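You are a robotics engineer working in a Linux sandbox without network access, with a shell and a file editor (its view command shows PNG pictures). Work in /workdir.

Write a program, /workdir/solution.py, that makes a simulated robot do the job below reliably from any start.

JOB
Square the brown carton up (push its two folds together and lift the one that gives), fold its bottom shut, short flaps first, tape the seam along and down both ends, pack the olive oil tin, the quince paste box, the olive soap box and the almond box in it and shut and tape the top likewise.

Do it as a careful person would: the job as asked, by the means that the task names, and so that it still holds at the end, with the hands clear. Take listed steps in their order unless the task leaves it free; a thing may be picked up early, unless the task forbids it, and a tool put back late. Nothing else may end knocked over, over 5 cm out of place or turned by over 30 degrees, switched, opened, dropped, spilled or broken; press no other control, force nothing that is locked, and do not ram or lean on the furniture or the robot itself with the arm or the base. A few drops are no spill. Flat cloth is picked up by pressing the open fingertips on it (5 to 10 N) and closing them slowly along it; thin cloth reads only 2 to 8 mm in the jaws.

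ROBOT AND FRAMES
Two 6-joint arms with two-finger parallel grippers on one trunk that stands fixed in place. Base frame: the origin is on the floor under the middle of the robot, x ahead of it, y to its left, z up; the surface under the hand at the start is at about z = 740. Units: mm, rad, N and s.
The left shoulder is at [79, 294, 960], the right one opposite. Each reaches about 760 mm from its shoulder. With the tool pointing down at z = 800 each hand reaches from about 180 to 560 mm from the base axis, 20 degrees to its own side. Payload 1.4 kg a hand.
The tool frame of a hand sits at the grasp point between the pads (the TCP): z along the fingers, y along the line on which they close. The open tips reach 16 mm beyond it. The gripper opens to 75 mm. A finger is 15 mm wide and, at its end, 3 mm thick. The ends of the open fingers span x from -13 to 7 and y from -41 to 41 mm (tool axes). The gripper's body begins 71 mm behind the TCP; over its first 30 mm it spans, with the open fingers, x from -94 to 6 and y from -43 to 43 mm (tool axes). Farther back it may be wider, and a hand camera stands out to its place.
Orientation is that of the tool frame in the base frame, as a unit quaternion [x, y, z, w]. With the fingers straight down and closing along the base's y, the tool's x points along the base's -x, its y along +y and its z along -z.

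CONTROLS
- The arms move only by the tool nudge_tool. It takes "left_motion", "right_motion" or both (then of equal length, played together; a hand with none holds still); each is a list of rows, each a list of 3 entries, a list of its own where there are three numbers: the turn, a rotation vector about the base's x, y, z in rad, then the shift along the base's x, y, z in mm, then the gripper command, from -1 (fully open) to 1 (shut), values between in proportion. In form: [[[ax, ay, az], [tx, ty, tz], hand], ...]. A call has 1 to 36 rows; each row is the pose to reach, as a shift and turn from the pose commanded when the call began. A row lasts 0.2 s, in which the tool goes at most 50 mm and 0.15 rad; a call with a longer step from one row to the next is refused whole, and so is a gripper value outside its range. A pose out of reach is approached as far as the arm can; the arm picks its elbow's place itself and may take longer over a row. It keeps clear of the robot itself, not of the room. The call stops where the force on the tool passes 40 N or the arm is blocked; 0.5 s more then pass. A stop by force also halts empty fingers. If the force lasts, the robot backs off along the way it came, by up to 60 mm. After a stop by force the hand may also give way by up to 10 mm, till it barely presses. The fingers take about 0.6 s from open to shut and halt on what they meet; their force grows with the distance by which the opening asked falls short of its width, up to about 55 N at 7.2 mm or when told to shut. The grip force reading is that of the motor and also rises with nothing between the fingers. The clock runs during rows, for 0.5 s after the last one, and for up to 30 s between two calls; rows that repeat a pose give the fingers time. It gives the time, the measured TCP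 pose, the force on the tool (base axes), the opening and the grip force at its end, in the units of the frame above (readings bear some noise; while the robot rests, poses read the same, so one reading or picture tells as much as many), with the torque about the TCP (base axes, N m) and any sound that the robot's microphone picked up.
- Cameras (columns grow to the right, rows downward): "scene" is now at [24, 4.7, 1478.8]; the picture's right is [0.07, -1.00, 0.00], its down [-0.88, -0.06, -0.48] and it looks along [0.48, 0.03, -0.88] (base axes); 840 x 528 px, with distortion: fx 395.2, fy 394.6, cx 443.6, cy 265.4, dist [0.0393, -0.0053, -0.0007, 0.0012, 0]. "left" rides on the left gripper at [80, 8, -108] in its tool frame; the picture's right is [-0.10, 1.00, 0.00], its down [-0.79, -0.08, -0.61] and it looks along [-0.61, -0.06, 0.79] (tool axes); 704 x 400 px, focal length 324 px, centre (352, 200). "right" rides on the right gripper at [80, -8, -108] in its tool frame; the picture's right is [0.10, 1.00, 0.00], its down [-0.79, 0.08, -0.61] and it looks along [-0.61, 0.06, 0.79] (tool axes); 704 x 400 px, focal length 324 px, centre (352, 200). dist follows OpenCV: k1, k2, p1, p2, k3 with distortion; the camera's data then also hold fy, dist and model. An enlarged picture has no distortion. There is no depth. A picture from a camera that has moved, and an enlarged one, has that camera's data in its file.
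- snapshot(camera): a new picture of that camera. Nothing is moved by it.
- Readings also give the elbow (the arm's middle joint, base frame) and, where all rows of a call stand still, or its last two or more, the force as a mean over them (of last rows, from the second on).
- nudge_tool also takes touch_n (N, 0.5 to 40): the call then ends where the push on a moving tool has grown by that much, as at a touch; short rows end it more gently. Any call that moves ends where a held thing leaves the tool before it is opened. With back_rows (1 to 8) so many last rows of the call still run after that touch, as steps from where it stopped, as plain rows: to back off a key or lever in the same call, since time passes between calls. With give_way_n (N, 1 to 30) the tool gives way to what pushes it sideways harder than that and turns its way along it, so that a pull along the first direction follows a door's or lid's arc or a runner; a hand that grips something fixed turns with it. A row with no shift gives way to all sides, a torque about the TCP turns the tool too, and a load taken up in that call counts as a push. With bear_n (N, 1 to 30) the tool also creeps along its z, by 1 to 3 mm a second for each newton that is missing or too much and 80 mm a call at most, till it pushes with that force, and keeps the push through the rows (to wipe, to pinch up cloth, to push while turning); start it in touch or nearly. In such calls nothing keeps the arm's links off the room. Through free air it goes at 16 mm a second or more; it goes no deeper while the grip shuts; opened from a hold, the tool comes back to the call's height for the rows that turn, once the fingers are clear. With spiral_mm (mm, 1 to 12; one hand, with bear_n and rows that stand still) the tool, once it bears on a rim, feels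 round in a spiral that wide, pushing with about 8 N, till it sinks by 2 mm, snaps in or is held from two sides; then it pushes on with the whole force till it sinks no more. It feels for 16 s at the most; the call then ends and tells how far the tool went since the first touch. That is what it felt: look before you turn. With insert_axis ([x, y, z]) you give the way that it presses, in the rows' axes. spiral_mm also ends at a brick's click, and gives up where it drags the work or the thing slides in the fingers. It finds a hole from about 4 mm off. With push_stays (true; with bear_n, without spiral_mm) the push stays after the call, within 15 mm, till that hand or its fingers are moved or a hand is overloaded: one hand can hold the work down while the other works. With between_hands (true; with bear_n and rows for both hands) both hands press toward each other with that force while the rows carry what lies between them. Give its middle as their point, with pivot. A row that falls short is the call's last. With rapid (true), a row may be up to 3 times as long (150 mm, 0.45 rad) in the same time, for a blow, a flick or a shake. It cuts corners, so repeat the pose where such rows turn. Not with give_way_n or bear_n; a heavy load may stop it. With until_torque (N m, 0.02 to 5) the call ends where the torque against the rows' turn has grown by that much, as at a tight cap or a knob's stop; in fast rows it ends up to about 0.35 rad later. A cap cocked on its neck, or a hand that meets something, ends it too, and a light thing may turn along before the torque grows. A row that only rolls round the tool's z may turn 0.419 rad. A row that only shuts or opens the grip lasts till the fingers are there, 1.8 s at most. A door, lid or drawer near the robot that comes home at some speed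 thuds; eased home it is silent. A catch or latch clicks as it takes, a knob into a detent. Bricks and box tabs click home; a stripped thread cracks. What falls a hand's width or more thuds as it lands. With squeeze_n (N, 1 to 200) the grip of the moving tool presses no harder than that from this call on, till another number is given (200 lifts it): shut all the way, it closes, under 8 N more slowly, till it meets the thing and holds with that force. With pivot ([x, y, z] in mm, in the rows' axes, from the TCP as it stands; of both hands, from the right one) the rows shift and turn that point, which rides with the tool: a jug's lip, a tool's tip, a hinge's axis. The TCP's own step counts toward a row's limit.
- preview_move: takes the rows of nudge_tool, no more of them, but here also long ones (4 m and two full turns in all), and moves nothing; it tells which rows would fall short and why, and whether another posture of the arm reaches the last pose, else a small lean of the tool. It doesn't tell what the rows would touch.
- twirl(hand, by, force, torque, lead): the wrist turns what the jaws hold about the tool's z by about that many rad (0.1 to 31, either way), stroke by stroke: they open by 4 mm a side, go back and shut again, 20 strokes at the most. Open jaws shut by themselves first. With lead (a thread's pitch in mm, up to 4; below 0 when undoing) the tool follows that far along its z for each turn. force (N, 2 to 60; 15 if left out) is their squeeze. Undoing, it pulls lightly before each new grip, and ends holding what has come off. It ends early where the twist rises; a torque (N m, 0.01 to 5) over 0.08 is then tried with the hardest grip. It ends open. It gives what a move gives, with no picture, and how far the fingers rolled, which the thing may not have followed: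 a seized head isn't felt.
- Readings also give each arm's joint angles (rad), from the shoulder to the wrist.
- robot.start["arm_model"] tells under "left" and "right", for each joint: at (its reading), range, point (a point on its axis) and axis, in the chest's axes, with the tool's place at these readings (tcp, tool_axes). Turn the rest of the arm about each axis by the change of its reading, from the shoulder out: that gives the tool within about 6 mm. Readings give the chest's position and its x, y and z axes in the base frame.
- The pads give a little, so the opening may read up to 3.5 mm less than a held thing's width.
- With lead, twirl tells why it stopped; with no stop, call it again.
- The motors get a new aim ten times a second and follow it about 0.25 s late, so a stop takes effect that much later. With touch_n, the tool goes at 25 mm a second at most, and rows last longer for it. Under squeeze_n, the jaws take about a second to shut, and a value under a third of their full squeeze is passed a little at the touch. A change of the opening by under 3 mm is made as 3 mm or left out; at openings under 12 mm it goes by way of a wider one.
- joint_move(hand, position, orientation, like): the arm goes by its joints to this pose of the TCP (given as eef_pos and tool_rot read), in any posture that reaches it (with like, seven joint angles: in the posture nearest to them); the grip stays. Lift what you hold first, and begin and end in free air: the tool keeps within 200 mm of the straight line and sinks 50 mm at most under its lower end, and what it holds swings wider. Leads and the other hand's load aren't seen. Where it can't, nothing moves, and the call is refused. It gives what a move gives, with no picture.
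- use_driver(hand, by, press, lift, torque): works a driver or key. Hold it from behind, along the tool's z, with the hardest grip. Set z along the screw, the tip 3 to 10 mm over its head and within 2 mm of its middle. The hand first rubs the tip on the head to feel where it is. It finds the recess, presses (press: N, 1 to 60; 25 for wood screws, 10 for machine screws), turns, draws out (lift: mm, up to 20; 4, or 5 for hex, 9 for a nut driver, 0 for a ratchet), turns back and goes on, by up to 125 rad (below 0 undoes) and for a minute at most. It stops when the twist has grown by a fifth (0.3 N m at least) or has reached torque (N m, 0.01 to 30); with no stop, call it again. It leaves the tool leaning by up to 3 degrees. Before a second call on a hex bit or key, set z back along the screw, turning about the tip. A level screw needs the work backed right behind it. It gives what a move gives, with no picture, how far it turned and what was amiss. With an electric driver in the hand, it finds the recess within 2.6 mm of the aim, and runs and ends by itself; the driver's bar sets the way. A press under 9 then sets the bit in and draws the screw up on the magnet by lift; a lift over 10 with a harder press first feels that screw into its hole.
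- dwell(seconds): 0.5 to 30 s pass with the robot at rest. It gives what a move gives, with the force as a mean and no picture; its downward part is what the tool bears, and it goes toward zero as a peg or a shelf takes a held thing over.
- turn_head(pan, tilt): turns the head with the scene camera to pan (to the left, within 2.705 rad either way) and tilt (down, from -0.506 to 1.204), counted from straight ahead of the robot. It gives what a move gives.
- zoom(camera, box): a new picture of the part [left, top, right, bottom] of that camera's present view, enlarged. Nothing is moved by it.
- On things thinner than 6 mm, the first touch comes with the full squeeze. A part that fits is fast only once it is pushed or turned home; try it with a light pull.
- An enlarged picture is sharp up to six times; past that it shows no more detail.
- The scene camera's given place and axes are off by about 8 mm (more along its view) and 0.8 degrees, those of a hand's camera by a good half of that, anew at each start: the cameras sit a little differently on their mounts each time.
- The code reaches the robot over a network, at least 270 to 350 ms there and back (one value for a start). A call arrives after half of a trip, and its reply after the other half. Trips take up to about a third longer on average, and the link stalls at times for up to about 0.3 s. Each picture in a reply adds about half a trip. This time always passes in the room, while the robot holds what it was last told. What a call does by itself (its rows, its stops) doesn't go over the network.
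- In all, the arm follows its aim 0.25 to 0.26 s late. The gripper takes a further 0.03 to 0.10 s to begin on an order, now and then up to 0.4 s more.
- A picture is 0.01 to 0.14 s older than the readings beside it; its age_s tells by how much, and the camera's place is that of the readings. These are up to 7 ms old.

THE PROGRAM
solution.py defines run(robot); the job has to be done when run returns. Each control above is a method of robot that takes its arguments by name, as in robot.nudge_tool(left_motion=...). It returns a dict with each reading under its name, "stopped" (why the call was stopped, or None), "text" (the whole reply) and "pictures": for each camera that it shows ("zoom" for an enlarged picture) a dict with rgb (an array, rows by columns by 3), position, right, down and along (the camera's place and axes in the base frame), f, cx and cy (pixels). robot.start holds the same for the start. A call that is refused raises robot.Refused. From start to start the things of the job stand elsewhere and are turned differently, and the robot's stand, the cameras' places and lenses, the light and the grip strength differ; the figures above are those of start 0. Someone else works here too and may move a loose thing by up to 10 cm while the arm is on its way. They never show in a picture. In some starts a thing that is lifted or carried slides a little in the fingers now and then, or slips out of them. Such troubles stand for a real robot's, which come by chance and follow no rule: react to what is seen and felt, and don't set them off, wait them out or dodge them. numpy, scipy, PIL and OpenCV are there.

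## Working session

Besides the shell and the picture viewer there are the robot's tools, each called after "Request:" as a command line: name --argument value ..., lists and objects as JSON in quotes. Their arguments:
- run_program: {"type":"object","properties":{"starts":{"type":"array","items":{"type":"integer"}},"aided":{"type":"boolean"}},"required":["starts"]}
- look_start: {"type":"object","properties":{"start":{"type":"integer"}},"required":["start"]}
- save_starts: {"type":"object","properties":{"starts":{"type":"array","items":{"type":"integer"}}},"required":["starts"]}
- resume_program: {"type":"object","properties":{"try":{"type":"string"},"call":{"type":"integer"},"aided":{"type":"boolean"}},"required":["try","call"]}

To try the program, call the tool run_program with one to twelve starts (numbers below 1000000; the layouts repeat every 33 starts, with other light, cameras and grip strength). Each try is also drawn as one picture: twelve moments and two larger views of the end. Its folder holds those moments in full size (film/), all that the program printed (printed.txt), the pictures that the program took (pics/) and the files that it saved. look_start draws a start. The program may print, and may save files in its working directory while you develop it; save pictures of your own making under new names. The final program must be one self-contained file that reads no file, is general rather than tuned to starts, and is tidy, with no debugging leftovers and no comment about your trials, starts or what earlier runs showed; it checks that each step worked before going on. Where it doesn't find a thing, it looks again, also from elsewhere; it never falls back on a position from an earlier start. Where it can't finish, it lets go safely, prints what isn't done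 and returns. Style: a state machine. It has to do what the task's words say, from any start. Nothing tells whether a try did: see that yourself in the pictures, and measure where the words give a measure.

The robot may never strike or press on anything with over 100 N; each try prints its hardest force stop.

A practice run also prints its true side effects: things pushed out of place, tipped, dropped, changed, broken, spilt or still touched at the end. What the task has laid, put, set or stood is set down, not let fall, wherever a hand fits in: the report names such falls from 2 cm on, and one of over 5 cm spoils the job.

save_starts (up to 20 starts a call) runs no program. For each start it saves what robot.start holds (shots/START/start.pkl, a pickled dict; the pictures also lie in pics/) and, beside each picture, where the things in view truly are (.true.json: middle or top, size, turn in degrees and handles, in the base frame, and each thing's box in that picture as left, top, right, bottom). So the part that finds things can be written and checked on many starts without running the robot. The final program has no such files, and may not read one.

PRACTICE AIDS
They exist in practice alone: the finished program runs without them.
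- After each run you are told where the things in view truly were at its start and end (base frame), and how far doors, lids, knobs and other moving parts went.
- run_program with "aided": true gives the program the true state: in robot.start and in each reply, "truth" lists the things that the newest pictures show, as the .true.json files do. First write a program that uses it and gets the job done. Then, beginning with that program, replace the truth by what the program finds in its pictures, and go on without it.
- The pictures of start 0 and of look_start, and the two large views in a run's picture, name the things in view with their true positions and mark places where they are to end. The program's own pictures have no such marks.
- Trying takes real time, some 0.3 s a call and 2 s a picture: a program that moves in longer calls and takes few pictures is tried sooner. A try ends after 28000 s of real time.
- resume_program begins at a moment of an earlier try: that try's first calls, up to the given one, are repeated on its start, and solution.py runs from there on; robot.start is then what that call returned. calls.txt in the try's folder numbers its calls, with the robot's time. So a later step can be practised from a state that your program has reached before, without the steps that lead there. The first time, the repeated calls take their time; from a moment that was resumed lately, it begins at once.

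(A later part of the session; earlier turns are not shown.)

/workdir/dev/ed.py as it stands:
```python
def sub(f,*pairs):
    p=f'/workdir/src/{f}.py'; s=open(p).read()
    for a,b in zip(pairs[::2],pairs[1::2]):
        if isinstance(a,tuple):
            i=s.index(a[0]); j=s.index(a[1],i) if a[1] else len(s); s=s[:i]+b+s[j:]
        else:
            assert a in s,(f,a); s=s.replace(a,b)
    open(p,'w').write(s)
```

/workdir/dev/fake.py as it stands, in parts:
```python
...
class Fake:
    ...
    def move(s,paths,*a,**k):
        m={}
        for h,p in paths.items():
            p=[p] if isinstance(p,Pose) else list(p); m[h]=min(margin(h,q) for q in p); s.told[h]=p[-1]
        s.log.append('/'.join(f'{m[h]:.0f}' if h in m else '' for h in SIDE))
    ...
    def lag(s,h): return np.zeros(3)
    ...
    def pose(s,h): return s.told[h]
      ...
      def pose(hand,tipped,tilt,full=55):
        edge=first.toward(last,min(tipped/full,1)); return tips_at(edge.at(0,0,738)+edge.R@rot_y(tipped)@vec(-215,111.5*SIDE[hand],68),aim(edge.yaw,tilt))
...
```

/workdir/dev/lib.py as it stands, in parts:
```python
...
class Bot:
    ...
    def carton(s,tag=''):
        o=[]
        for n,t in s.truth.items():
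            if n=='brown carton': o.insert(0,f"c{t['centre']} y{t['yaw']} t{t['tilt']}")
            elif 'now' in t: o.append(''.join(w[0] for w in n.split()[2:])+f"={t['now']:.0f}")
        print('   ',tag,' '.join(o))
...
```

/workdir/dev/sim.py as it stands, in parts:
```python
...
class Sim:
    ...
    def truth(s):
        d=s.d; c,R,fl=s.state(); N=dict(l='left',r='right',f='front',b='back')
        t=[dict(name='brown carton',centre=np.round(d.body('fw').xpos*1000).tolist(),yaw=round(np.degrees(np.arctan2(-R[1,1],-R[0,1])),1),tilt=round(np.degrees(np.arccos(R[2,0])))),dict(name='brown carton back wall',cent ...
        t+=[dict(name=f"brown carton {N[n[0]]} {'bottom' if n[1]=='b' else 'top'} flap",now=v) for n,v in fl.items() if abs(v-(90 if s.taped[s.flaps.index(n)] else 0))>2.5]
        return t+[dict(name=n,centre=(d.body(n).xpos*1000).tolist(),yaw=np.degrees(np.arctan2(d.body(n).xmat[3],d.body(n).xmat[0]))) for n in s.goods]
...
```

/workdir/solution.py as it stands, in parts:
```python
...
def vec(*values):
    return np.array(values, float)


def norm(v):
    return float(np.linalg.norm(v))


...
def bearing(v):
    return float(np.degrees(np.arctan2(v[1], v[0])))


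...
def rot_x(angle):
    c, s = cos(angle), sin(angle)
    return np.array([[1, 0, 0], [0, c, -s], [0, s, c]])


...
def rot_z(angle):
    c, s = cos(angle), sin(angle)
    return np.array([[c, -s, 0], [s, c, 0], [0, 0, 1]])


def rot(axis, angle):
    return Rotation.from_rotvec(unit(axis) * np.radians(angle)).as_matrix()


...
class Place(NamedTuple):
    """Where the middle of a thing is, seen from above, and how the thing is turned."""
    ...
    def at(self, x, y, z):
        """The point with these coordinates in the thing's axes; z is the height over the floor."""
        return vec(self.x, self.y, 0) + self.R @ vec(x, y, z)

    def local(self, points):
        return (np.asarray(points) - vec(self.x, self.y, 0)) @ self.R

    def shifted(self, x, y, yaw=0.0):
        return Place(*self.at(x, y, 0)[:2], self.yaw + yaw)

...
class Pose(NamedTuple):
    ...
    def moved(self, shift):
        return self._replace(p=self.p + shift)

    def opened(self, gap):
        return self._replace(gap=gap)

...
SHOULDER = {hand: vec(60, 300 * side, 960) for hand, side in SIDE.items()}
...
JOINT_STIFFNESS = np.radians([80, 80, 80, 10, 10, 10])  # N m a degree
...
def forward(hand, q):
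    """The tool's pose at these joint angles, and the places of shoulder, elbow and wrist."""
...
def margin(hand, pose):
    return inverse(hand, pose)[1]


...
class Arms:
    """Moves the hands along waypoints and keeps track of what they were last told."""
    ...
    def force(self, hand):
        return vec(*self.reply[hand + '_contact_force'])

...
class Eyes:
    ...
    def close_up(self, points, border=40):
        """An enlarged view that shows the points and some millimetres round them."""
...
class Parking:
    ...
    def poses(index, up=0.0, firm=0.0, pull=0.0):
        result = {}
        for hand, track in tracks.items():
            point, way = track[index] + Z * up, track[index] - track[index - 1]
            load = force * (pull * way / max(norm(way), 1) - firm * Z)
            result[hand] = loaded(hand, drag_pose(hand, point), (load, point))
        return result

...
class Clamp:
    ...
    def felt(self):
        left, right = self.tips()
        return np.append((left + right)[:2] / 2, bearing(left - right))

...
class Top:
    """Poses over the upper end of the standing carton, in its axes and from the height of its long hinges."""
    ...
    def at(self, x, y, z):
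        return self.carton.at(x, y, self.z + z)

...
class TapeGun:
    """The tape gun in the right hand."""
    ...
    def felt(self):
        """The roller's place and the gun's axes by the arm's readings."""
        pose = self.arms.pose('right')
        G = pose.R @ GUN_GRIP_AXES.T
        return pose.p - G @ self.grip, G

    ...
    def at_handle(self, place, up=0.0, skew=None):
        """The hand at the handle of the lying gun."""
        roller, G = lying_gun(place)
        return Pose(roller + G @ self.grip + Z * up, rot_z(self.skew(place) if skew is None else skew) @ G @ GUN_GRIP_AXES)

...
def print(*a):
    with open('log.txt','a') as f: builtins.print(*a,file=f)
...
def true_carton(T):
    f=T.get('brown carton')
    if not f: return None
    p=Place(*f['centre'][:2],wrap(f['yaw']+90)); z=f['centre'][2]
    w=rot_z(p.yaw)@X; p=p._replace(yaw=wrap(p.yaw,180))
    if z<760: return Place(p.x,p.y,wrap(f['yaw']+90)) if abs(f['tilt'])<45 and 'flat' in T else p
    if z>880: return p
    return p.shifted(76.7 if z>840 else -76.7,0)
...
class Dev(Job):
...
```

Request:
resume_program --try "runs/111_start3" --call 177 --aided true

```text
start 3: the program ran to its end; ended at 482 s after 18 calls; force stops 0; side effects: none; picture: runs/116_start3/film.png
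truly, at the start (base frame, mm): brown carton middle [448.0, -93.0, 742.0], turned -65.0 degrees; olive oil tin middle [487.0, 156.0, 759.0], turned 33.0 degrees; brown carton inside top [408.0, -112.0, 818.0], turned -65.0 degrees; quince paste box middle [422.0, 323.0, 756.0], turned -180.0 degrees; olive soap box middle [668.0, 104.0, 755.0], turned -172.0 degrees; almond box middle [673.0, 267.0, 759.0], turned -62.0 degrees; brown carton left bottom flap middle [356.0, -97.0, 748.0], turned to 0.0 degrees (shut 90.0, open 0.0); brown carton front bottom flap middle [368.0, -131.0, 742.0], turned to 0.0 degrees (shut 90.0, open 0.0); brown carton left wall middle [433.0, -61.0, 748.0], turned to 2.0 degrees (shut 90.0, open 0.0); brown carton left top flap middle [511.0, -26.0, 748.0], turned to 0.0 degrees (shut 90.0, open 0.0); brown carton back bottom flap middle [431.0, -267.0, 751.0], turned to 0.0 degrees (shut 90.0, open 0.0); brown carton front top flap middle [529.0, -56.0, 742.0], turned to 0.0 degrees (shut 90.0, open 0.0); brown carton back wall middle [511.0, -229.0, 751.0], turned to 178.0 degrees (shut 90.0, open 0.0); brown carton back top flap middle [592.0, -192.0, 751.0], turned to 0.0 degrees (shut 90.0, open 0.0)
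truly, at the end (base frame, mm): brown carton middle [348.0, -52.0, 895.0], turned -85.0 degrees; olive oil tin middle [522.0, 396.0, 759.0], turned 88.0 degrees; brown carton inside top [393.0, -47.0, 819.0], turned -85.0 degrees; quince paste box middle [422.0, 323.0, 756.0], turned -180.0 degrees; olive soap box middle [562.0, 287.0, 755.0], turned -156.0 degrees; almond box middle [673.0, 267.0, 759.0], turned -62.0 degrees; green tape gun middle [492.0, -477.0, 769.0], turned 29.0 degrees; brown carton right top flap middle [275.0, -174.0, 819.0], turned to 0.0 degrees (shut 90.0, open 0.0); brown carton right wall middle [359.0, -166.0, 818.0], turned to 87.5 degrees (shut 90.0, open 0.0)
truly, parts that move: brown carton left bottom flap turns from 90 (shut) to 0 (open) degrees: 0 at the start, -5.5 to 164.2 on the way, 93.6 at the end; brown carton front bottom flap turns from 90 (shut) to 0 (open) degrees: 0 at the start, -3.2 to 90.5 on the way, 90.3 at the end; brown carton left wall turns from 90 (shut) to 0 (open) degrees: 2 at the start, 2 to 135 on the way, 87.5 at the end; brown carton left top flap turns from 90 (shut) to 0 (open) degrees: 0 at the start, 0 to 0 on the way, 0 at the end; brown carton back bottom flap turns from 90 (shut) to 0 (open) degrees: 0 at the start, -2.7 to 90.4 on the way, 90.3 at the end; brown carton front top flap turns from 90 (shut) to 0 (open) degrees: 0 at the start, -0.2 to 4.3 on the way, 1.1 at the end; brown carton back wall turns from 90 (shut) to 0 (open) degrees: 178 at the start, 45 to 178 on the way, 92.5 at the end; brown carton back top flap turns from 90 (shut) to 0 (open) degrees: 0 at the start, -1 to 2 on the way, 0.4 at the end
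```

```bash
cd /workdir; ./lg 116; ./zs 116 3 1.6 280 150 600 390 180-192
```

```text
== 116_start3
[177 t0] survey
[177 t0] turn_over
    carton [469. -35.  12.] err [ 0.1 -1.6 -0.1] g0.94  t90  
   181 l[384. 111. 914.] lag[ 0. -2.  2.] F[ 2.  0. -0.] g0 r[ 451. -206.  929.] lag[-1.  3. -4.] F[-1. -1.  0.] g0 [469. -35.  12.]
   184 l[391.  77. 855.] lag[ 0. -1. -2.] F[-1.  2.  2.] g0 r[ 446. -172.  858.] lag[-3.  1. -5.] F[ 0. -0.  2.] g0 [469. -35.  12.]
   186 l[392.  65. 853.] lag[  5. -21.  19.] F[-3.  8.  0.] g0 r[ 438. -157.  852.] lag[-21.  24.   2.] F[-0. -7.  2.] g0 [468. -34.  12.]
   188 l[395.  47. 957.] lag[-1. -4.  8.] F[ 0.  0. -1.] g0 r[ 413. -137.  943.] lag[-1.  4.  7.] F[ 0. -1. -1.] g0 [348. -52.   5.]
turn_over: the carton is not between the hands
   190 l[395.  48. 957.] lag[-0. -0.  0.] F[ 0. -0. -1.] g25 r[ 413. -139.  943.] lag[0. 1. 1.] F[ 0. -0. -0.] g25 [348. -52.   5.]
   192 l[ 386.   72. 1008.] lag[1. 1. 7.] F[-2. -1. -2.] g25 r[ 405. -163.  994.] lag[ 0. -0.  7.] F[ 1.  2. -2.] g25 [348. -52.   5.]
   194 l[318. 514. 996.] lag[-0.  2. -1.] F[-1. -2. -1.] g0 r[ 279. -556.  994.] lag[-2. -2.  2.] F[ 2. -2. -0.] g0 [348. -52.   5.]
          ^^^^^^^^^^^^^^^^^^^^^^^^^^^^
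ValueError: troubles
```

View /workdir/m.png

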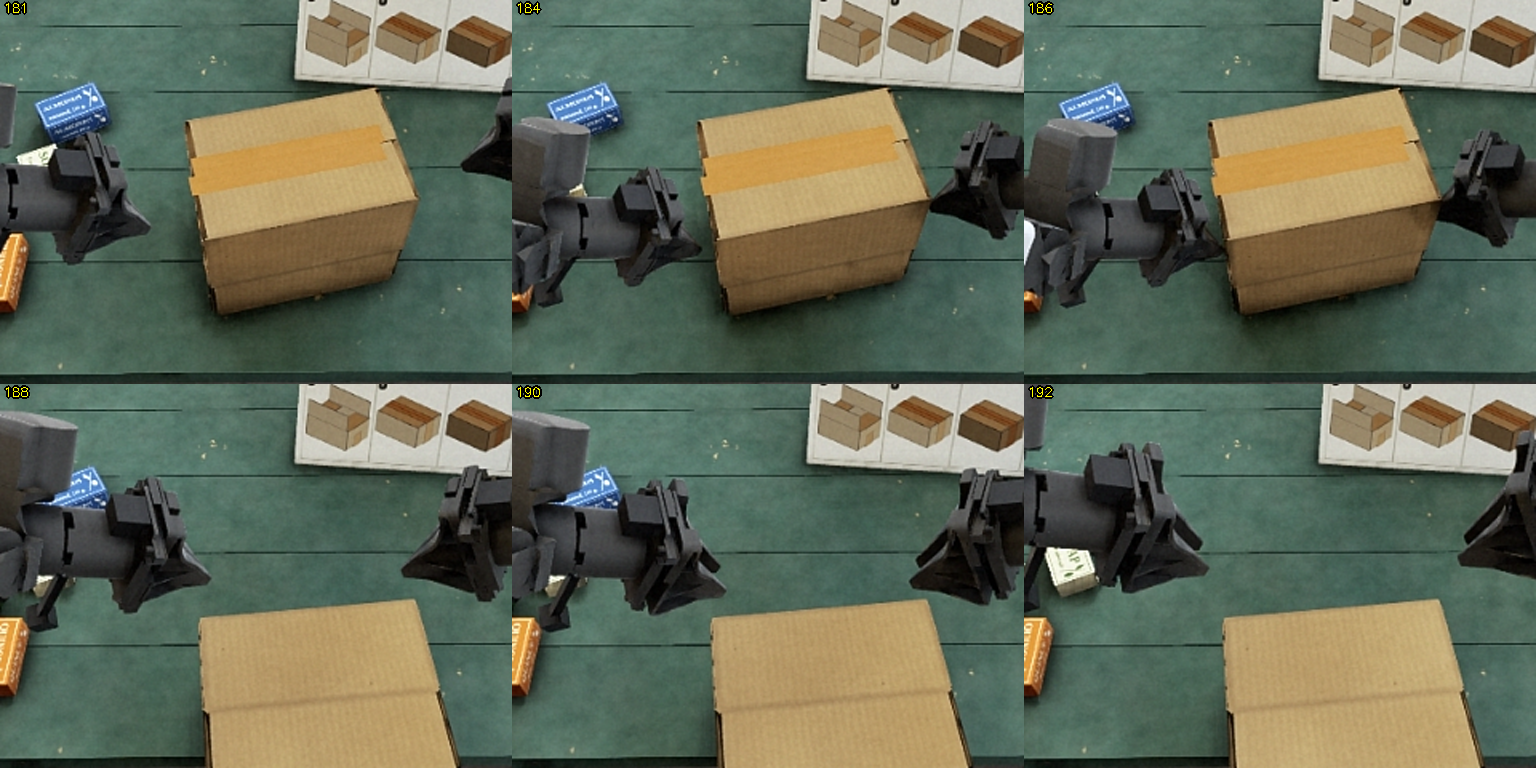

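```bash
cd /workdir/dev; cat > e1.py <<'E'
from ed import sub
sub('a_base',("    bend = vec(*torques)","\n\ndef tips_at"),"    return forward(hand, q + vec(*torques) / JOINT_STIFFNESS)[0].opened(pose.gap)\n","MOST_SAG = 80.0\n","")
sub('f_moves',"load = force * (pull","load = force * min(1, 560 / norm(point - SHOULDER[hand])) * (pull",
"    arms.move({hand: [poses(0, -3)[hand].moved(arms.lag(hand)), poses(0, 0, 1)[hand]] for hand in tracks}, speed=60, hold=1)\n",
"    arms.move({hand: [poses(0, -3)[hand].moved(arms.lag(hand)), poses(0, 0, 0.5)[hand]] for hand in tracks}, speed=60)\n    arms.move(poses(0, 0, 1), speed=60, hold=1)\n")
E
python3 e1.py; cat > t.py <<'E'
from fake import *
T=TapeGun(None)
for x,y,w in ((541,-643,-11),(568,-672,13),(600,-725,-10),(560,-725,10),(470,-450,-11)):
    pl=Place(x,y,w).shifted(0,0,180).shifted(-141,51); print(x,y,w,*[f'{s}:'+','.join(f"{margin('right',T.at_handle(pl,u,s)):.0f}" for u in (0,60,100)) for s in (-20,-10,0,10,20,30,40)])
E
python3 t.py; cat > ttrace.py <<'E'
_mv=Arms.move
def _move(s,paths,*a,**k):
    _mv(s,paths,*a,**k); j=s.robot.job
    if getattr(j,'tr',0) and 'right' in paths:
        j.tr-=1; r,G=j.gun.felt(); top=Top(j.carton,j.end.hinge); n=s.robot.n
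        j.eyes.close_up(np.array([top.at(0,-113,0),top.at(0,-113,100),top.at(0,-60,-40)]),50); g=s.robot.truth.get('green tape gun'); o=''
        if g:
            psi=bearing(G[:,2])+90; t=rot_z(psi)@X; d=vec(*g['handles'][0])-g['centre']; al=bearing((d@t,d[2]))+8.7
            G2=rot(t,90-g['tilt'])@rot_z(psi-90)@rot_x(al)@np.roll(np.eye(3),1,0); o=f"true{(j.carton.local(vec(*g['centre'])-G2@vec(137,55,0))-Z*top.z).round()} sl{al:.0f} t{g['tilt']}"
        c=true_carton(s.robot.truth)
        print('  ',n,'felt',(j.carton.local(r)-Z*top.z).round(),o,'F',(s.force('right')@j.carton.R).round(),c and vec(*c).round())
Arms.move=_move
_sr=Dev.see_roller
def _see(s):
    r=_sr(s); s.tr=TT; return r
Dev.see_roller=_see
E
cd ..; ./dv turn_over 111_start3 122; cat dev/ttrace.py >> solution.py; echo "TT=9" >> solution.py
```

```text
541 -643 -11 -20:-54,-54,-54 -10:-42,-42,-42 0:-31,-31,-31 10:-20,-20,-20 20:-8,-8,-8 30:3,3,3 40:13,-1,-10
568 -672 13 -20:-25,-2,-10 -10:-8,-14,-22 0:-23,-29,-37 10:-40,-46,-53 20:-58,-63,-71 30:-76,-82,-89 40:-94,-100,-107
600 -725 -10 -20:-22,-28,-36 -10:-28,-34,-42 0:-37,-43,-51 10:-49,-55,-62 20:-64,-70,-77 30:-80,-86,-93 40:-98,-103,-110
560 -725 10 -20:-24,-30,-37 -10:-36,-42,-50 0:-52,-57,-65 10:-68,-74,-81 20:-86,-92,-99 30:-105,-110,-117 40:-123,-128,-135
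470 -450 -11 -20:-52,-52,-52 -10:-60,-60,-60 0:-48,-48,-48 10:-35,-35,-35 20:-23,-23,-23 30:-12,-12,-12 40:-0,-0,-0
```

Request:
resume_program --try "runs/111_start3" --call 122 --aided true

```text
start 3: the program ran to its end; ended at 444 s after 57 calls; force stops 0; side effects: none; picture: runs/117_start3/film.png
truly, at the start (base frame, mm): brown carton middle [448.0, -93.0, 742.0], turned -65.0 degrees; olive oil tin middle [487.0, 156.0, 759.0], turned 33.0 degrees; brown carton inside top [408.0, -112.0, 818.0], turned -65.0 degrees; quince paste box middle [422.0, 323.0, 756.0], turned -180.0 degrees; olive soap box middle [668.0, 104.0, 755.0], turned -172.0 degrees; almond box middle [673.0, 267.0, 759.0], turned -62.0 degrees; brown carton left bottom flap middle [356.0, -97.0, 748.0], turned to 0.0 degrees (shut 90.0, open 0.0); brown carton front bottom flap middle [368.0, -131.0, 742.0], turned to 0.0 degrees (shut 90.0, open 0.0); brown carton left wall middle [433.0, -61.0, 748.0], turned to 2.0 degrees (shut 90.0, open 0.0); brown carton left top flap middle [511.0, -26.0, 748.0], turned to 0.0 degrees (shut 90.0, open 0.0); brown carton back bottom flap middle [431.0, -267.0, 751.0], turned to 0.0 degrees (shut 90.0, open 0.0); brown carton front top flap middle [529.0, -56.0, 742.0], turned to 0.0 degrees (shut 90.0, open 0.0); brown carton back wall middle [511.0, -229.0, 751.0], turned to 178.0 degrees (shut 90.0, open 0.0); brown carton back top flap middle [592.0, -192.0, 751.0], turned to 0.0 degrees (shut 90.0, open 0.0)
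truly, at the end (base frame, mm): brown carton middle [390.0, -140.0, 866.0], turned -35.0 degrees; olive oil tin middle [522.0, 396.0, 759.0], turned 88.0 degrees; brown carton inside top [434.0, -77.0, 911.0], turned -35.0 degrees; quince paste box middle [422.0, 323.0, 756.0], turned -180.0 degrees; olive soap box middle [562.0, 287.0, 755.0], turned -156.0 degrees; almond box middle [673.0, 267.0, 759.0], turned -62.0 degrees; green tape gun middle [498.0, -481.0, 769.0], turned 14.0 degrees
truly, parts that move: brown carton left bottom flap turns from 90 (shut) to 0 (open) degrees: 0 at the start, -5.5 to 164.2 on the way, 95.7 at the end; brown carton front bottom flap turns from 90 (shut) to 0 (open) degrees: 0 at the start, -3.2 to 90.5 on the way, 90.4 at the end; brown carton left wall turns from 90 (shut) to 0 (open) degrees: 2 at the start, 2 to 135 on the way, 87.5 at the end; brown carton left top flap turns from 90 (shut) to 0 (open) degrees: 0 at the start, 0 to 0 on the way, 0 at the end; brown carton back bottom flap turns from 90 (shut) to 0 (open) degrees: 0 at the start, -2.7 to 90.4 on the way, 90.4 at the end; brown carton front top flap turns from 90 (shut) to 0 (open) degrees: 0 at the start, -0.2 to 4.3 on the way, 1.1 at the end; brown carton back wall turns from 90 (shut) to 0 (open) degrees: 178 at the start, 45 to 178 on the way, 92.5 at the end; brown carton back top flap turns from 90 (shut) to 0 (open) degrees: 0 at the start, -0.7 to 2 on the way, 0.2 at the end
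```

```bash
cd /workdir; ./lg 117; ./sh 117 4 400 141-200
```

```text
== 117_start3
[122 t0] survey
[122 t0] tape
    carton [429. -72.  55.] err [ 1.6 -1.7  0.2] g0.89  t90  
    gun [ 501. -491.    9.] err [ 1.  -1.5  0. ] g0.69 tilt0 
    roller off [-12.8  -8.7  -1.8] slope 85 tilt 85
    roller err [-0.3  3.4  2.9] across [ 0.6  0.4 -0.2]
   138 felt [  -5. -144.  -54.] true[  -3. -146.  -56.] sl86 t86 F [-0. -2. -3.] [430. -72.  55.]
   140 felt [  -6. -126.  -69.] true[  -5. -128.  -73.] sl87 t85 F [ 3. -5. -4.] [430. -72.  55.]
   142 felt [  -6. -119.  -68.] true[  -6. -128.  -71.] sl87 t85 F [ 0. -7. -4.] [430. -72.  55.]
   >> 144 heard: rip
   144 felt [  -3. -119.  -24.] true[  -2. -127.  -27.] sl87 t86 F [-1. -5. -6.] [430. -72.  55.]
   146 felt [   2. -118.   14.] true[   4. -123.   11.] sl83 t87 F [-1. -1. -6.] [429. -72.  55.]
   148 felt [  -0. -118.   21.] true[   2. -122.   18.] sl83 t87 F [-0. -1. -6.] [429. -72.  55.]
   150 felt [   4. -112.   32.] true[   5. -116.   28.] sl83 t87 F [ 2. -3. -4.] [429. -72.  55.]
   >> 152 heard: snap, rip
   152 felt [ -2. -82.  17.] true[  1. -86.  18.] sl81 t87 F [-1. -1.  7.] [428. -74.  55.]
   >> 154 heard: rip
   154 felt [  4. -39.  17.] true[  8. -44.  17.] sl78 t88 F [ 1. -2.  6.] [428. -74.  55.]
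   >> 157 heard: rip, rip, rip
   >> 159 heard: rip
   >> 160 heard: rip
   >> 161 heard: rip
   >> 163 heard: snap
[166 t402] lay_gun
[172 t424] check_tape
    carton [434. -77.  55.] err [ 2.4 -1.2  0.6] g0.95  t90  
    gun [ 498. -481.   14.] err [ 1.4 -0.9  0.5] g0.69 tilt0 
[178 t442] turn_over
    Place(x=np.float64(433.9933126681252), y=np.float64(-77.17103820303433), yaw=55.0) 
Done.
```

View /workdir/m.png

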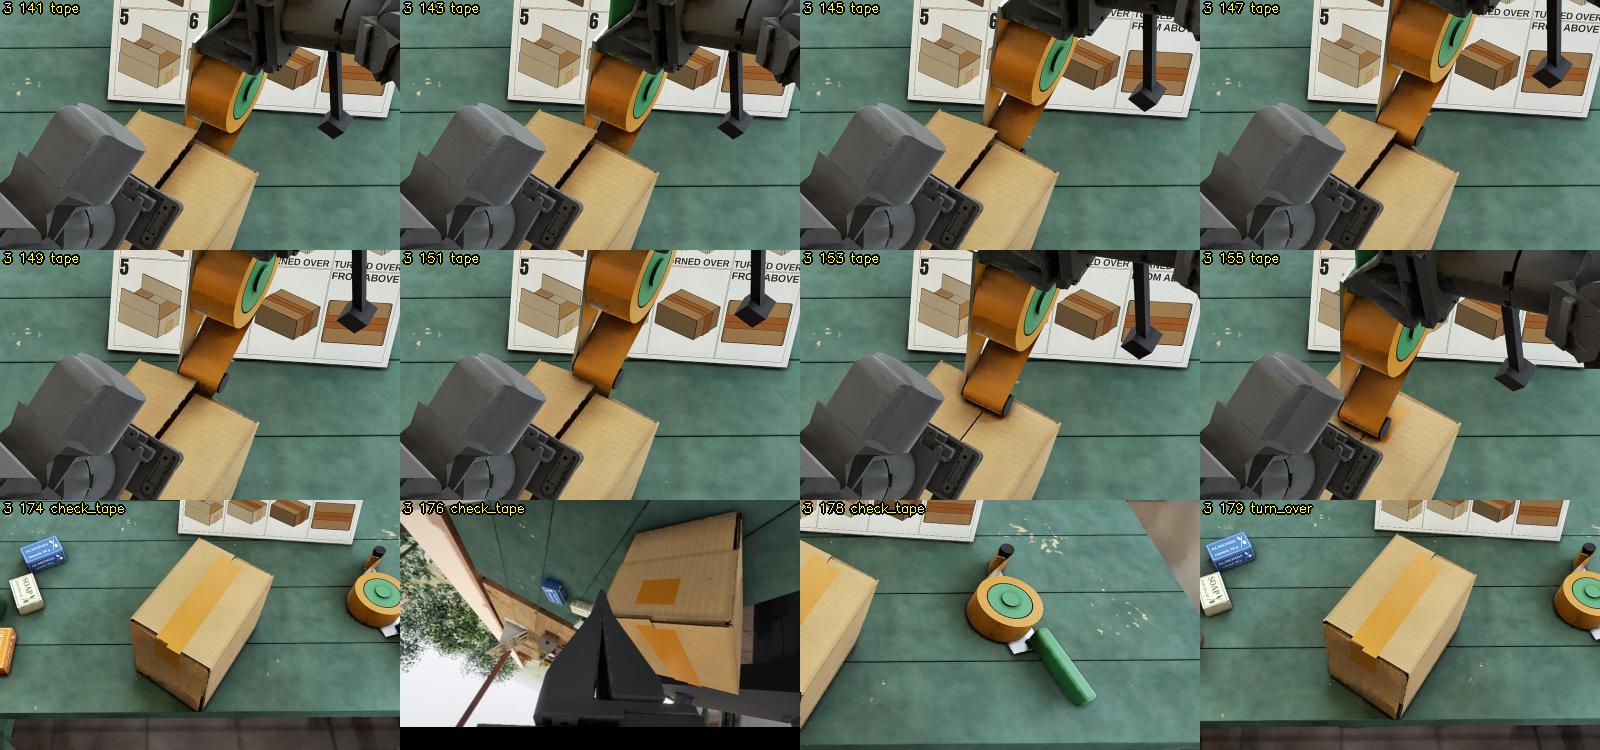

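```bash
cd /workdir; wc -l src/*.py; cat src/a_base.py
```

```text
  343 src/a_base.py
   60 src/b_pic.py
  336 src/c_find.py
   93 src/d_eyes.py
  157 src/e_plan.py
  534 src/f_moves.py
  373 src/g_job.py
   11 src/x_cal.py
   99 src/z_dev.py
 2006 total
"""Squares up the brown carton, tapes its bottom, packs the four goods and tapes its top.

Lengths are in mm, forces in N and angles in degrees, all in the robot's base frame unless said otherwise.
"""
import re
from contextlib import suppress
from typing import NamedTuple

import cv2
import numpy as np
from scipy import ndimage
from scipy.optimize import least_squares
from scipy.spatial.transform import Rotation

# ---------------------------------------------------------------------------------------------- geometry

TABLE = 740.0
X, Y, Z = np.eye(3)
SIDE = {'left': 1.0, 'right': -1.0}
ramp = np.interp


class Trouble(Exception):
    """A step did not go as planned."""


def vec(*values):
    return np.array(values, float)


def norm(v):
    return float(np.linalg.norm(v))


def unit(v):
    return np.asarray(v, float) / norm(v)


def sin(angle):
    return np.sin(np.radians(angle))


def cos(angle):
    return np.cos(np.radians(angle))


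def bearing(v):
    return float(np.degrees(np.arctan2(v[1], v[0])))


def wrap(angle, period=360):
    return (angle + period / 2) % period - period / 2


def rot_x(angle):
    c, s = cos(angle), sin(angle)
    return np.array([[1, 0, 0], [0, c, -s], [0, s, c]])


def rot_y(angle):
    c, s = cos(angle), sin(angle)
    return np.array([[c, 0, s], [0, 1, 0], [-s, 0, c]])


def rot_z(angle):
    c, s = cos(angle), sin(angle)
    return np.array([[c, -s, 0], [s, c, 0], [0, 0, 1]])


def rot(axis, angle):
    return Rotation.from_rotvec(unit(axis) * np.radians(angle)).as_matrix()


def rotvec(matrix):
    return Rotation.from_matrix(matrix).as_rotvec()


class Place(NamedTuple):
    """Where the middle of a thing is, seen from above, and how the thing is turned."""
    x: float
    y: float
    yaw: float

    @property
    def xy(self):
        return vec(self.x, self.y)

    @property
    def R(self):
        return rot_z(self.yaw)

    def at(self, x, y, z):
        """The point with these coordinates in the thing's axes; z is the height over the floor."""
        return vec(self.x, self.y, 0) + self.R @ vec(x, y, z)

    def local(self, points):
        return (np.asarray(points) - vec(self.x, self.y, 0)) @ self.R

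    def shifted(self, x, y, yaw=0.0):
        return Place(*self.at(x, y, 0)[:2], self.yaw + yaw)

    def toward(self, other, share):
        return Place(*(np.array(self) + (np.array(other) - np.array(self)) * share))

    def near(self, other, mm, degrees):
        return norm(self.xy - other.xy) <= mm and abs(wrap(self.yaw - other.yaw, 180)) <= degrees


class Pose(NamedTuple):
    """A pose of the tool and the opening of its fingers (None: as it is)."""
    p: np.ndarray
    R: np.ndarray
    gap: float = None

    def moved(self, shift):
        return self._replace(p=self.p + shift)

    def opened(self, gap):
        return self._replace(gap=gap)

    @property
    def tips(self):
        return self.p + self.R[:, 2] * TIP


# ---------------------------------------------------------------------------------------------- the arms

TIP = 16.0
OPEN, SHUT = 75.0, 0.0
DOWN = rot_y(180)
SHOULDER = {hand: vec(60, 300 * side, 960) for hand, side in SIDE.items()}
UPPER_ARM, FOREARM, WRIST = 264.0, np.hypot(245, 60), 74.0
ELBOW_BEND = bearing((245, 60))
HAND = vec(44, 0, 166.3)
JOINT_MIN = np.degrees([-2.583, -1.536, 0.035, -1.536, 0.035, -2.059])
JOINT_MAX = np.degrees([3.019, 2.059, 3.054, 1.536, 3.107, 2.059])
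JOINT_STIFFNESS = np.radians([80, 80, 80, 10, 10, 10])  # N m a degree


def forward(hand, q):
    """The tool's pose at these joint angles, and the places of shoulder, elbow and wrist."""
    mirror = -SIDE[hand]
    base = rot_z(mirror * q[0])
    shoulder = SHOULDER[hand] + base @ X * 20
    elbow = shoulder + base @ rot_y(q[1]) @ Z * UPPER_ARM
    wrist = elbow + base @ rot_y(q[1] + q[2] - ELBOW_BEND) @ Z * FOREARM
    pitched = base @ rot_y(q[1] + q[2] + q[3])
    centre = wrist + pitched @ Z * WRIST
    R = pitched @ rot_x(mirror * (q[4] - 90)) @ rot_z(mirror * q[5])
    return Pose(centre + R @ HAND, R), (shoulder, elbow, wrist, centre)


def inverse(hand, pose):
    """Joint angles for a pose (None if it is too far) and the degrees left to the nearest limit."""
    mirror = -SIDE[hand]
    d = pose.p - pose.R @ HAND - SHOULDER[hand]
    swing = bearing(d)
    M = rot_z(-swing) @ pose.R
    pitch = wrap(bearing((M[2, 2], M[0, 2])) - 123) + 123
    yaw = -np.degrees(np.arcsin(np.clip(M[1, 2], -1, 1)))
    roll = bearing((rot_x(-yaw) @ rot_y(-pitch) @ M)[:, 0])
    out, up = norm(d[:2]) - 20 - WRIST * sin(pitch), d[2] - WRIST * cos(pitch)
    lack = np.hypot(out, up) - UPPER_ARM - FOREARM
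    if lack > 0:
        return None, -1 - lack
    bend = np.degrees(np.arccos(max(-1, (out ** 2 + up ** 2 - UPPER_ARM ** 2 - FOREARM ** 2)
                                    / (2 * UPPER_ARM * FOREARM))))
    lift = bearing((up, out)) - bearing((UPPER_ARM + FOREARM * cos(bend), FOREARM * sin(bend)))
    elbow = bend + ELBOW_BEND
    q = vec(mirror * swing, lift, elbow, pitch - lift - elbow, mirror * yaw + 90, mirror * roll)
    return q, min(np.min(q - JOINT_MIN), np.min(JOINT_MAX - q), bend)


def margin(hand, pose):
    return inverse(hand, pose)[1]


def reachable(hand, pose):
    """The pose itself, or one near it that the arm can take."""
    q, left = inverse(hand, pose)
    if left >= 1.7:
        return pose
    while q is None or q[2] - ELBOW_BEND < 3:
        pose = pose.moved(-2 * unit(pose.p - pose.R @ HAND - SHOULDER[hand]))
        q, left = inverse(hand, pose)
    return forward(hand, np.clip(q, JOINT_MIN + 1.8, JOINT_MAX - 1.8))[0].opened(pose.gap)


def loaded(hand, pose, *loads):
    """The command under which the soft arm rests at the pose while it exerts the loads (force, point)."""
    pose = reachable(hand, pose)
    q = inverse(hand, pose)[0]
    force = sum(f for f, _ in loads)
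    moment = sum(np.cross(point - pose.p, f) for f, point in loads)
    torques = []
    for step in np.degrees(np.eye(6) * 1e-5):
        other = forward(hand, q + step)[0]
        torques.append(((other.p - pose.p) @ force + rotvec(other.R @ pose.R.T) @ moment) / 1e-2)
    return forward(hand, q + vec(*torques) / JOINT_STIFFNESS)[0].opened(pose.gap)


def tips_at(point, R, gap=None):
    return Pose(point - R[:, 2] * TIP, R, gap)


def pressing(hand, point, R, force, gap=None):
    """The command that makes the fingertips push with a force at a point."""
    return loaded(hand, tips_at(point, R, gap), (force, point))


def aim(heading, tilt, lean=0.0):
    """The tool tilted from straight down toward a heading, and leaned sideways."""
    return rot_z(heading) @ rot_x(lean) @ rot_y(-tilt) @ DOWN


def outward(hand, point):
    return bearing(point[:2] - SHOULDER[hand][:2])


def upright(hand, point, R, least=0.0, spare=7.0):
    """R, tilted away from the shoulder as little as it takes to put the fingertips at a point."""
    axis = -rot_z(outward(hand, point)) @ Y
    for tilt in np.arange(least, 72):
        tilted = rot(axis, tilt) @ R
        if margin(hand, tips_at(point, tilted)) > spare:
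            break
    return tilted


def hull(pose):
    """Points on the outline of a hand."""
    half = (OPEN if pose.gap is None else pose.gap) / 2 + 3
    points = [(-44 + 40 * cos(a), 40 * sin(a), z) for a in range(0, 360, 60) for z in (-110, -170, -210)]
    for s in (-1, 1):
        for t in (0, 0.3, 0.6, 1):
            points += [(-13 - 79 * t, s * (half + 10 * t), 16 - 70 * t), (7, s * (half + 28 * t), 16 - 76 * t)]
        points += [(x, 43 * s, z) for x in (-94, -44, 6) for z in (-73, -101)]
        points += [(x, 30 * s, z) for x in (65, 100) for z in (-105, -140)]
    return pose.p + np.array(points) @ pose.R.T


class Arms:
    """Moves the hands along waypoints and keeps track of what they were last told."""

    def __init__(self, robot):
        self.robot = robot
        self.reply = robot.start
        self.told = {hand: self.pose(hand) for hand in SIDE}
        self.adrift = set()

    def pose(self, hand):
        return Pose(vec(*self.reply[hand + '_eef_pos']),
                    Rotation.from_quat(self.reply[hand + '_tool_rot']).as_matrix(), self.gap(hand))

    def gap(self, hand):
        return self.reply[hand + '_grip_width']

    def force(self, hand):
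        return vec(*self.reply[hand + '_contact_force'])

    def lag(self, hand):
        return self.told[hand].p - self.pose(hand).p

    def move(self, paths, speed=150, turn=35, hold=0, **options):
        """Takes each hand through its pose or list of poses, in step, and rests for `hold` rows."""
        rows = self._rows(paths, min(speed * 0.2, 48), min(turn * 0.2, 8.3), hold)
        while any(rows.values()):
            motions = {hand + '_motion': [self._row(hand, pose) for pose in poses[:36]] for hand, poses in rows.items()}
            try:
                self.reply = self.robot.nudge_tool(**motions, **options)
            except self.robot.Refused as refusal:
                raise Trouble(f'a move was refused: {refusal}')
            short = re.search(r'out of reach.*?row (\d+).*?short by ([\d.]+) mm', self.reply['text'])
            done = int(short[1]) if short else 36
            self.told.update({hand: poses[:done][-1] for hand, poses in rows.items()})
            rows = {hand: poses[done:] for hand, poses in rows.items()}
            if self.reply['stopped']:
                self.told = {hand: self.pose(hand).opened(pose.gap) for hand, pose in self.told.items()}
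                self.adrift.update(SIDE)
                raise Trouble(self.reply['stopped'])
            if short:
                self.adrift.update(rows)
                if float(short[2]) > 25:
                    raise Trouble('a pose was out of reach')

    def _row(self, hand, pose):
        start = self.told[hand]
        return [rotvec(pose.R @ start.R.T).tolist(), (pose.p - start.p).tolist(),
                float(np.clip(1 - 2 * pose.gap / OPEN, -1, 1))]

    def _rows(self, paths, step, turn, hold):
        paths = {hand: [path] if isinstance(path, Pose) else list(path) for hand, path in paths.items()}
        last = {hand: self.told[hand] for hand in paths}
        rows = {hand: [] for hand in paths}
        for k in range(max(map(len, paths.values()))):
            goals = {hand: reachable(hand, path[min(k, len(path) - 1)]) for hand, path in paths.items()}
            turns = {hand: rotvec(goals[hand].R @ last[hand].R.T) for hand in paths}
            count = int(np.ceil(max(0.5, *(norm(goals[hand].p - last[hand].p) / step for hand in paths),
                                    *(np.degrees(norm(v)) / turn for v in turns.values()))))
            for hand, goal in goals.items():
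                start = last[hand]
                gap = start.gap if goal.gap is None else goal.gap
                for share in np.arange(1, count + 1) / count:
                    R = Rotation.from_rotvec(turns[hand] * share).as_matrix() @ start.R
                    rows[hand].append(reachable(hand, Pose(start.p + (goal.p - start.p) * share, R, gap)))
                last[hand] = goal.opened(gap)
        return {hand: poses + poses[-1:] * hold for hand, poses in rows.items()}

    def grip(self, gaps, hold=3, squeeze=200):
        self.move({hand: self.told[hand].opened(gap) for hand, gap in gaps.items()}, hold=hold, squeeze_n=squeeze)

    def anchor(self, hand):
        """Makes the command known again after a stop; the hand must be in free air."""
        if hand in self.adrift:
            pose = self.told[hand]
            self.reply = self.robot.joint_move(hand=hand, position=pose.p.tolist(),
                                               orientation=Rotation.from_matrix(pose.R).as_quat().tolist())
            self.adrift.discard(hand)

    def travel(self, goals, height, speed=200, turn=41, hold=1, **options):
        """Takes the hands to their goals by way of the joints, lifted over `height` (a function of points)."""
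        self.move({hand: self._arch(hand, goal, height) for hand, goal in goals.items()}, speed, turn, hold, **options)

    def _arch(self, hand, goal, height, steps=12):
        start = self.told[hand]
        q0, q1 = (inverse(hand, reachable(hand, pose))[0] for pose in (start, goal))
        gap = start.gap if goal.gap is None else goal.gap
        poses = [forward(hand, q0 + (q1 - q0) * share)[0].opened(gap) for share in np.linspace(0, 1, steps + 1)]
        lifts = vec(*(max(0, np.max(height(points) - points[:, 2])) for points in map(hull, poses)))
        lifts[[0, -1]] = 0
        index = np.arange(steps + 1)
        for k in np.flatnonzero(lifts):
            lifts = np.maximum(lifts, ramp(index, [0, k, steps], [0, lifts[k], 0]))
        return [pose.moved(Z * lift) for pose, lift in zip(poses[1:], lifts[1:])]


def rest_pose(hand, heading):
    """A pose to the side, from which the arm hides nothing of the table."""
    heading *= SIDE[hand]
    return Pose(SHOULDER[hand] + rot_z(heading) @ vec(330, 0, 50), aim(heading, 25), SHUT)


REST = {'left': rest_pose('left', 40), 'right': rest_pose('right', 50)}
```

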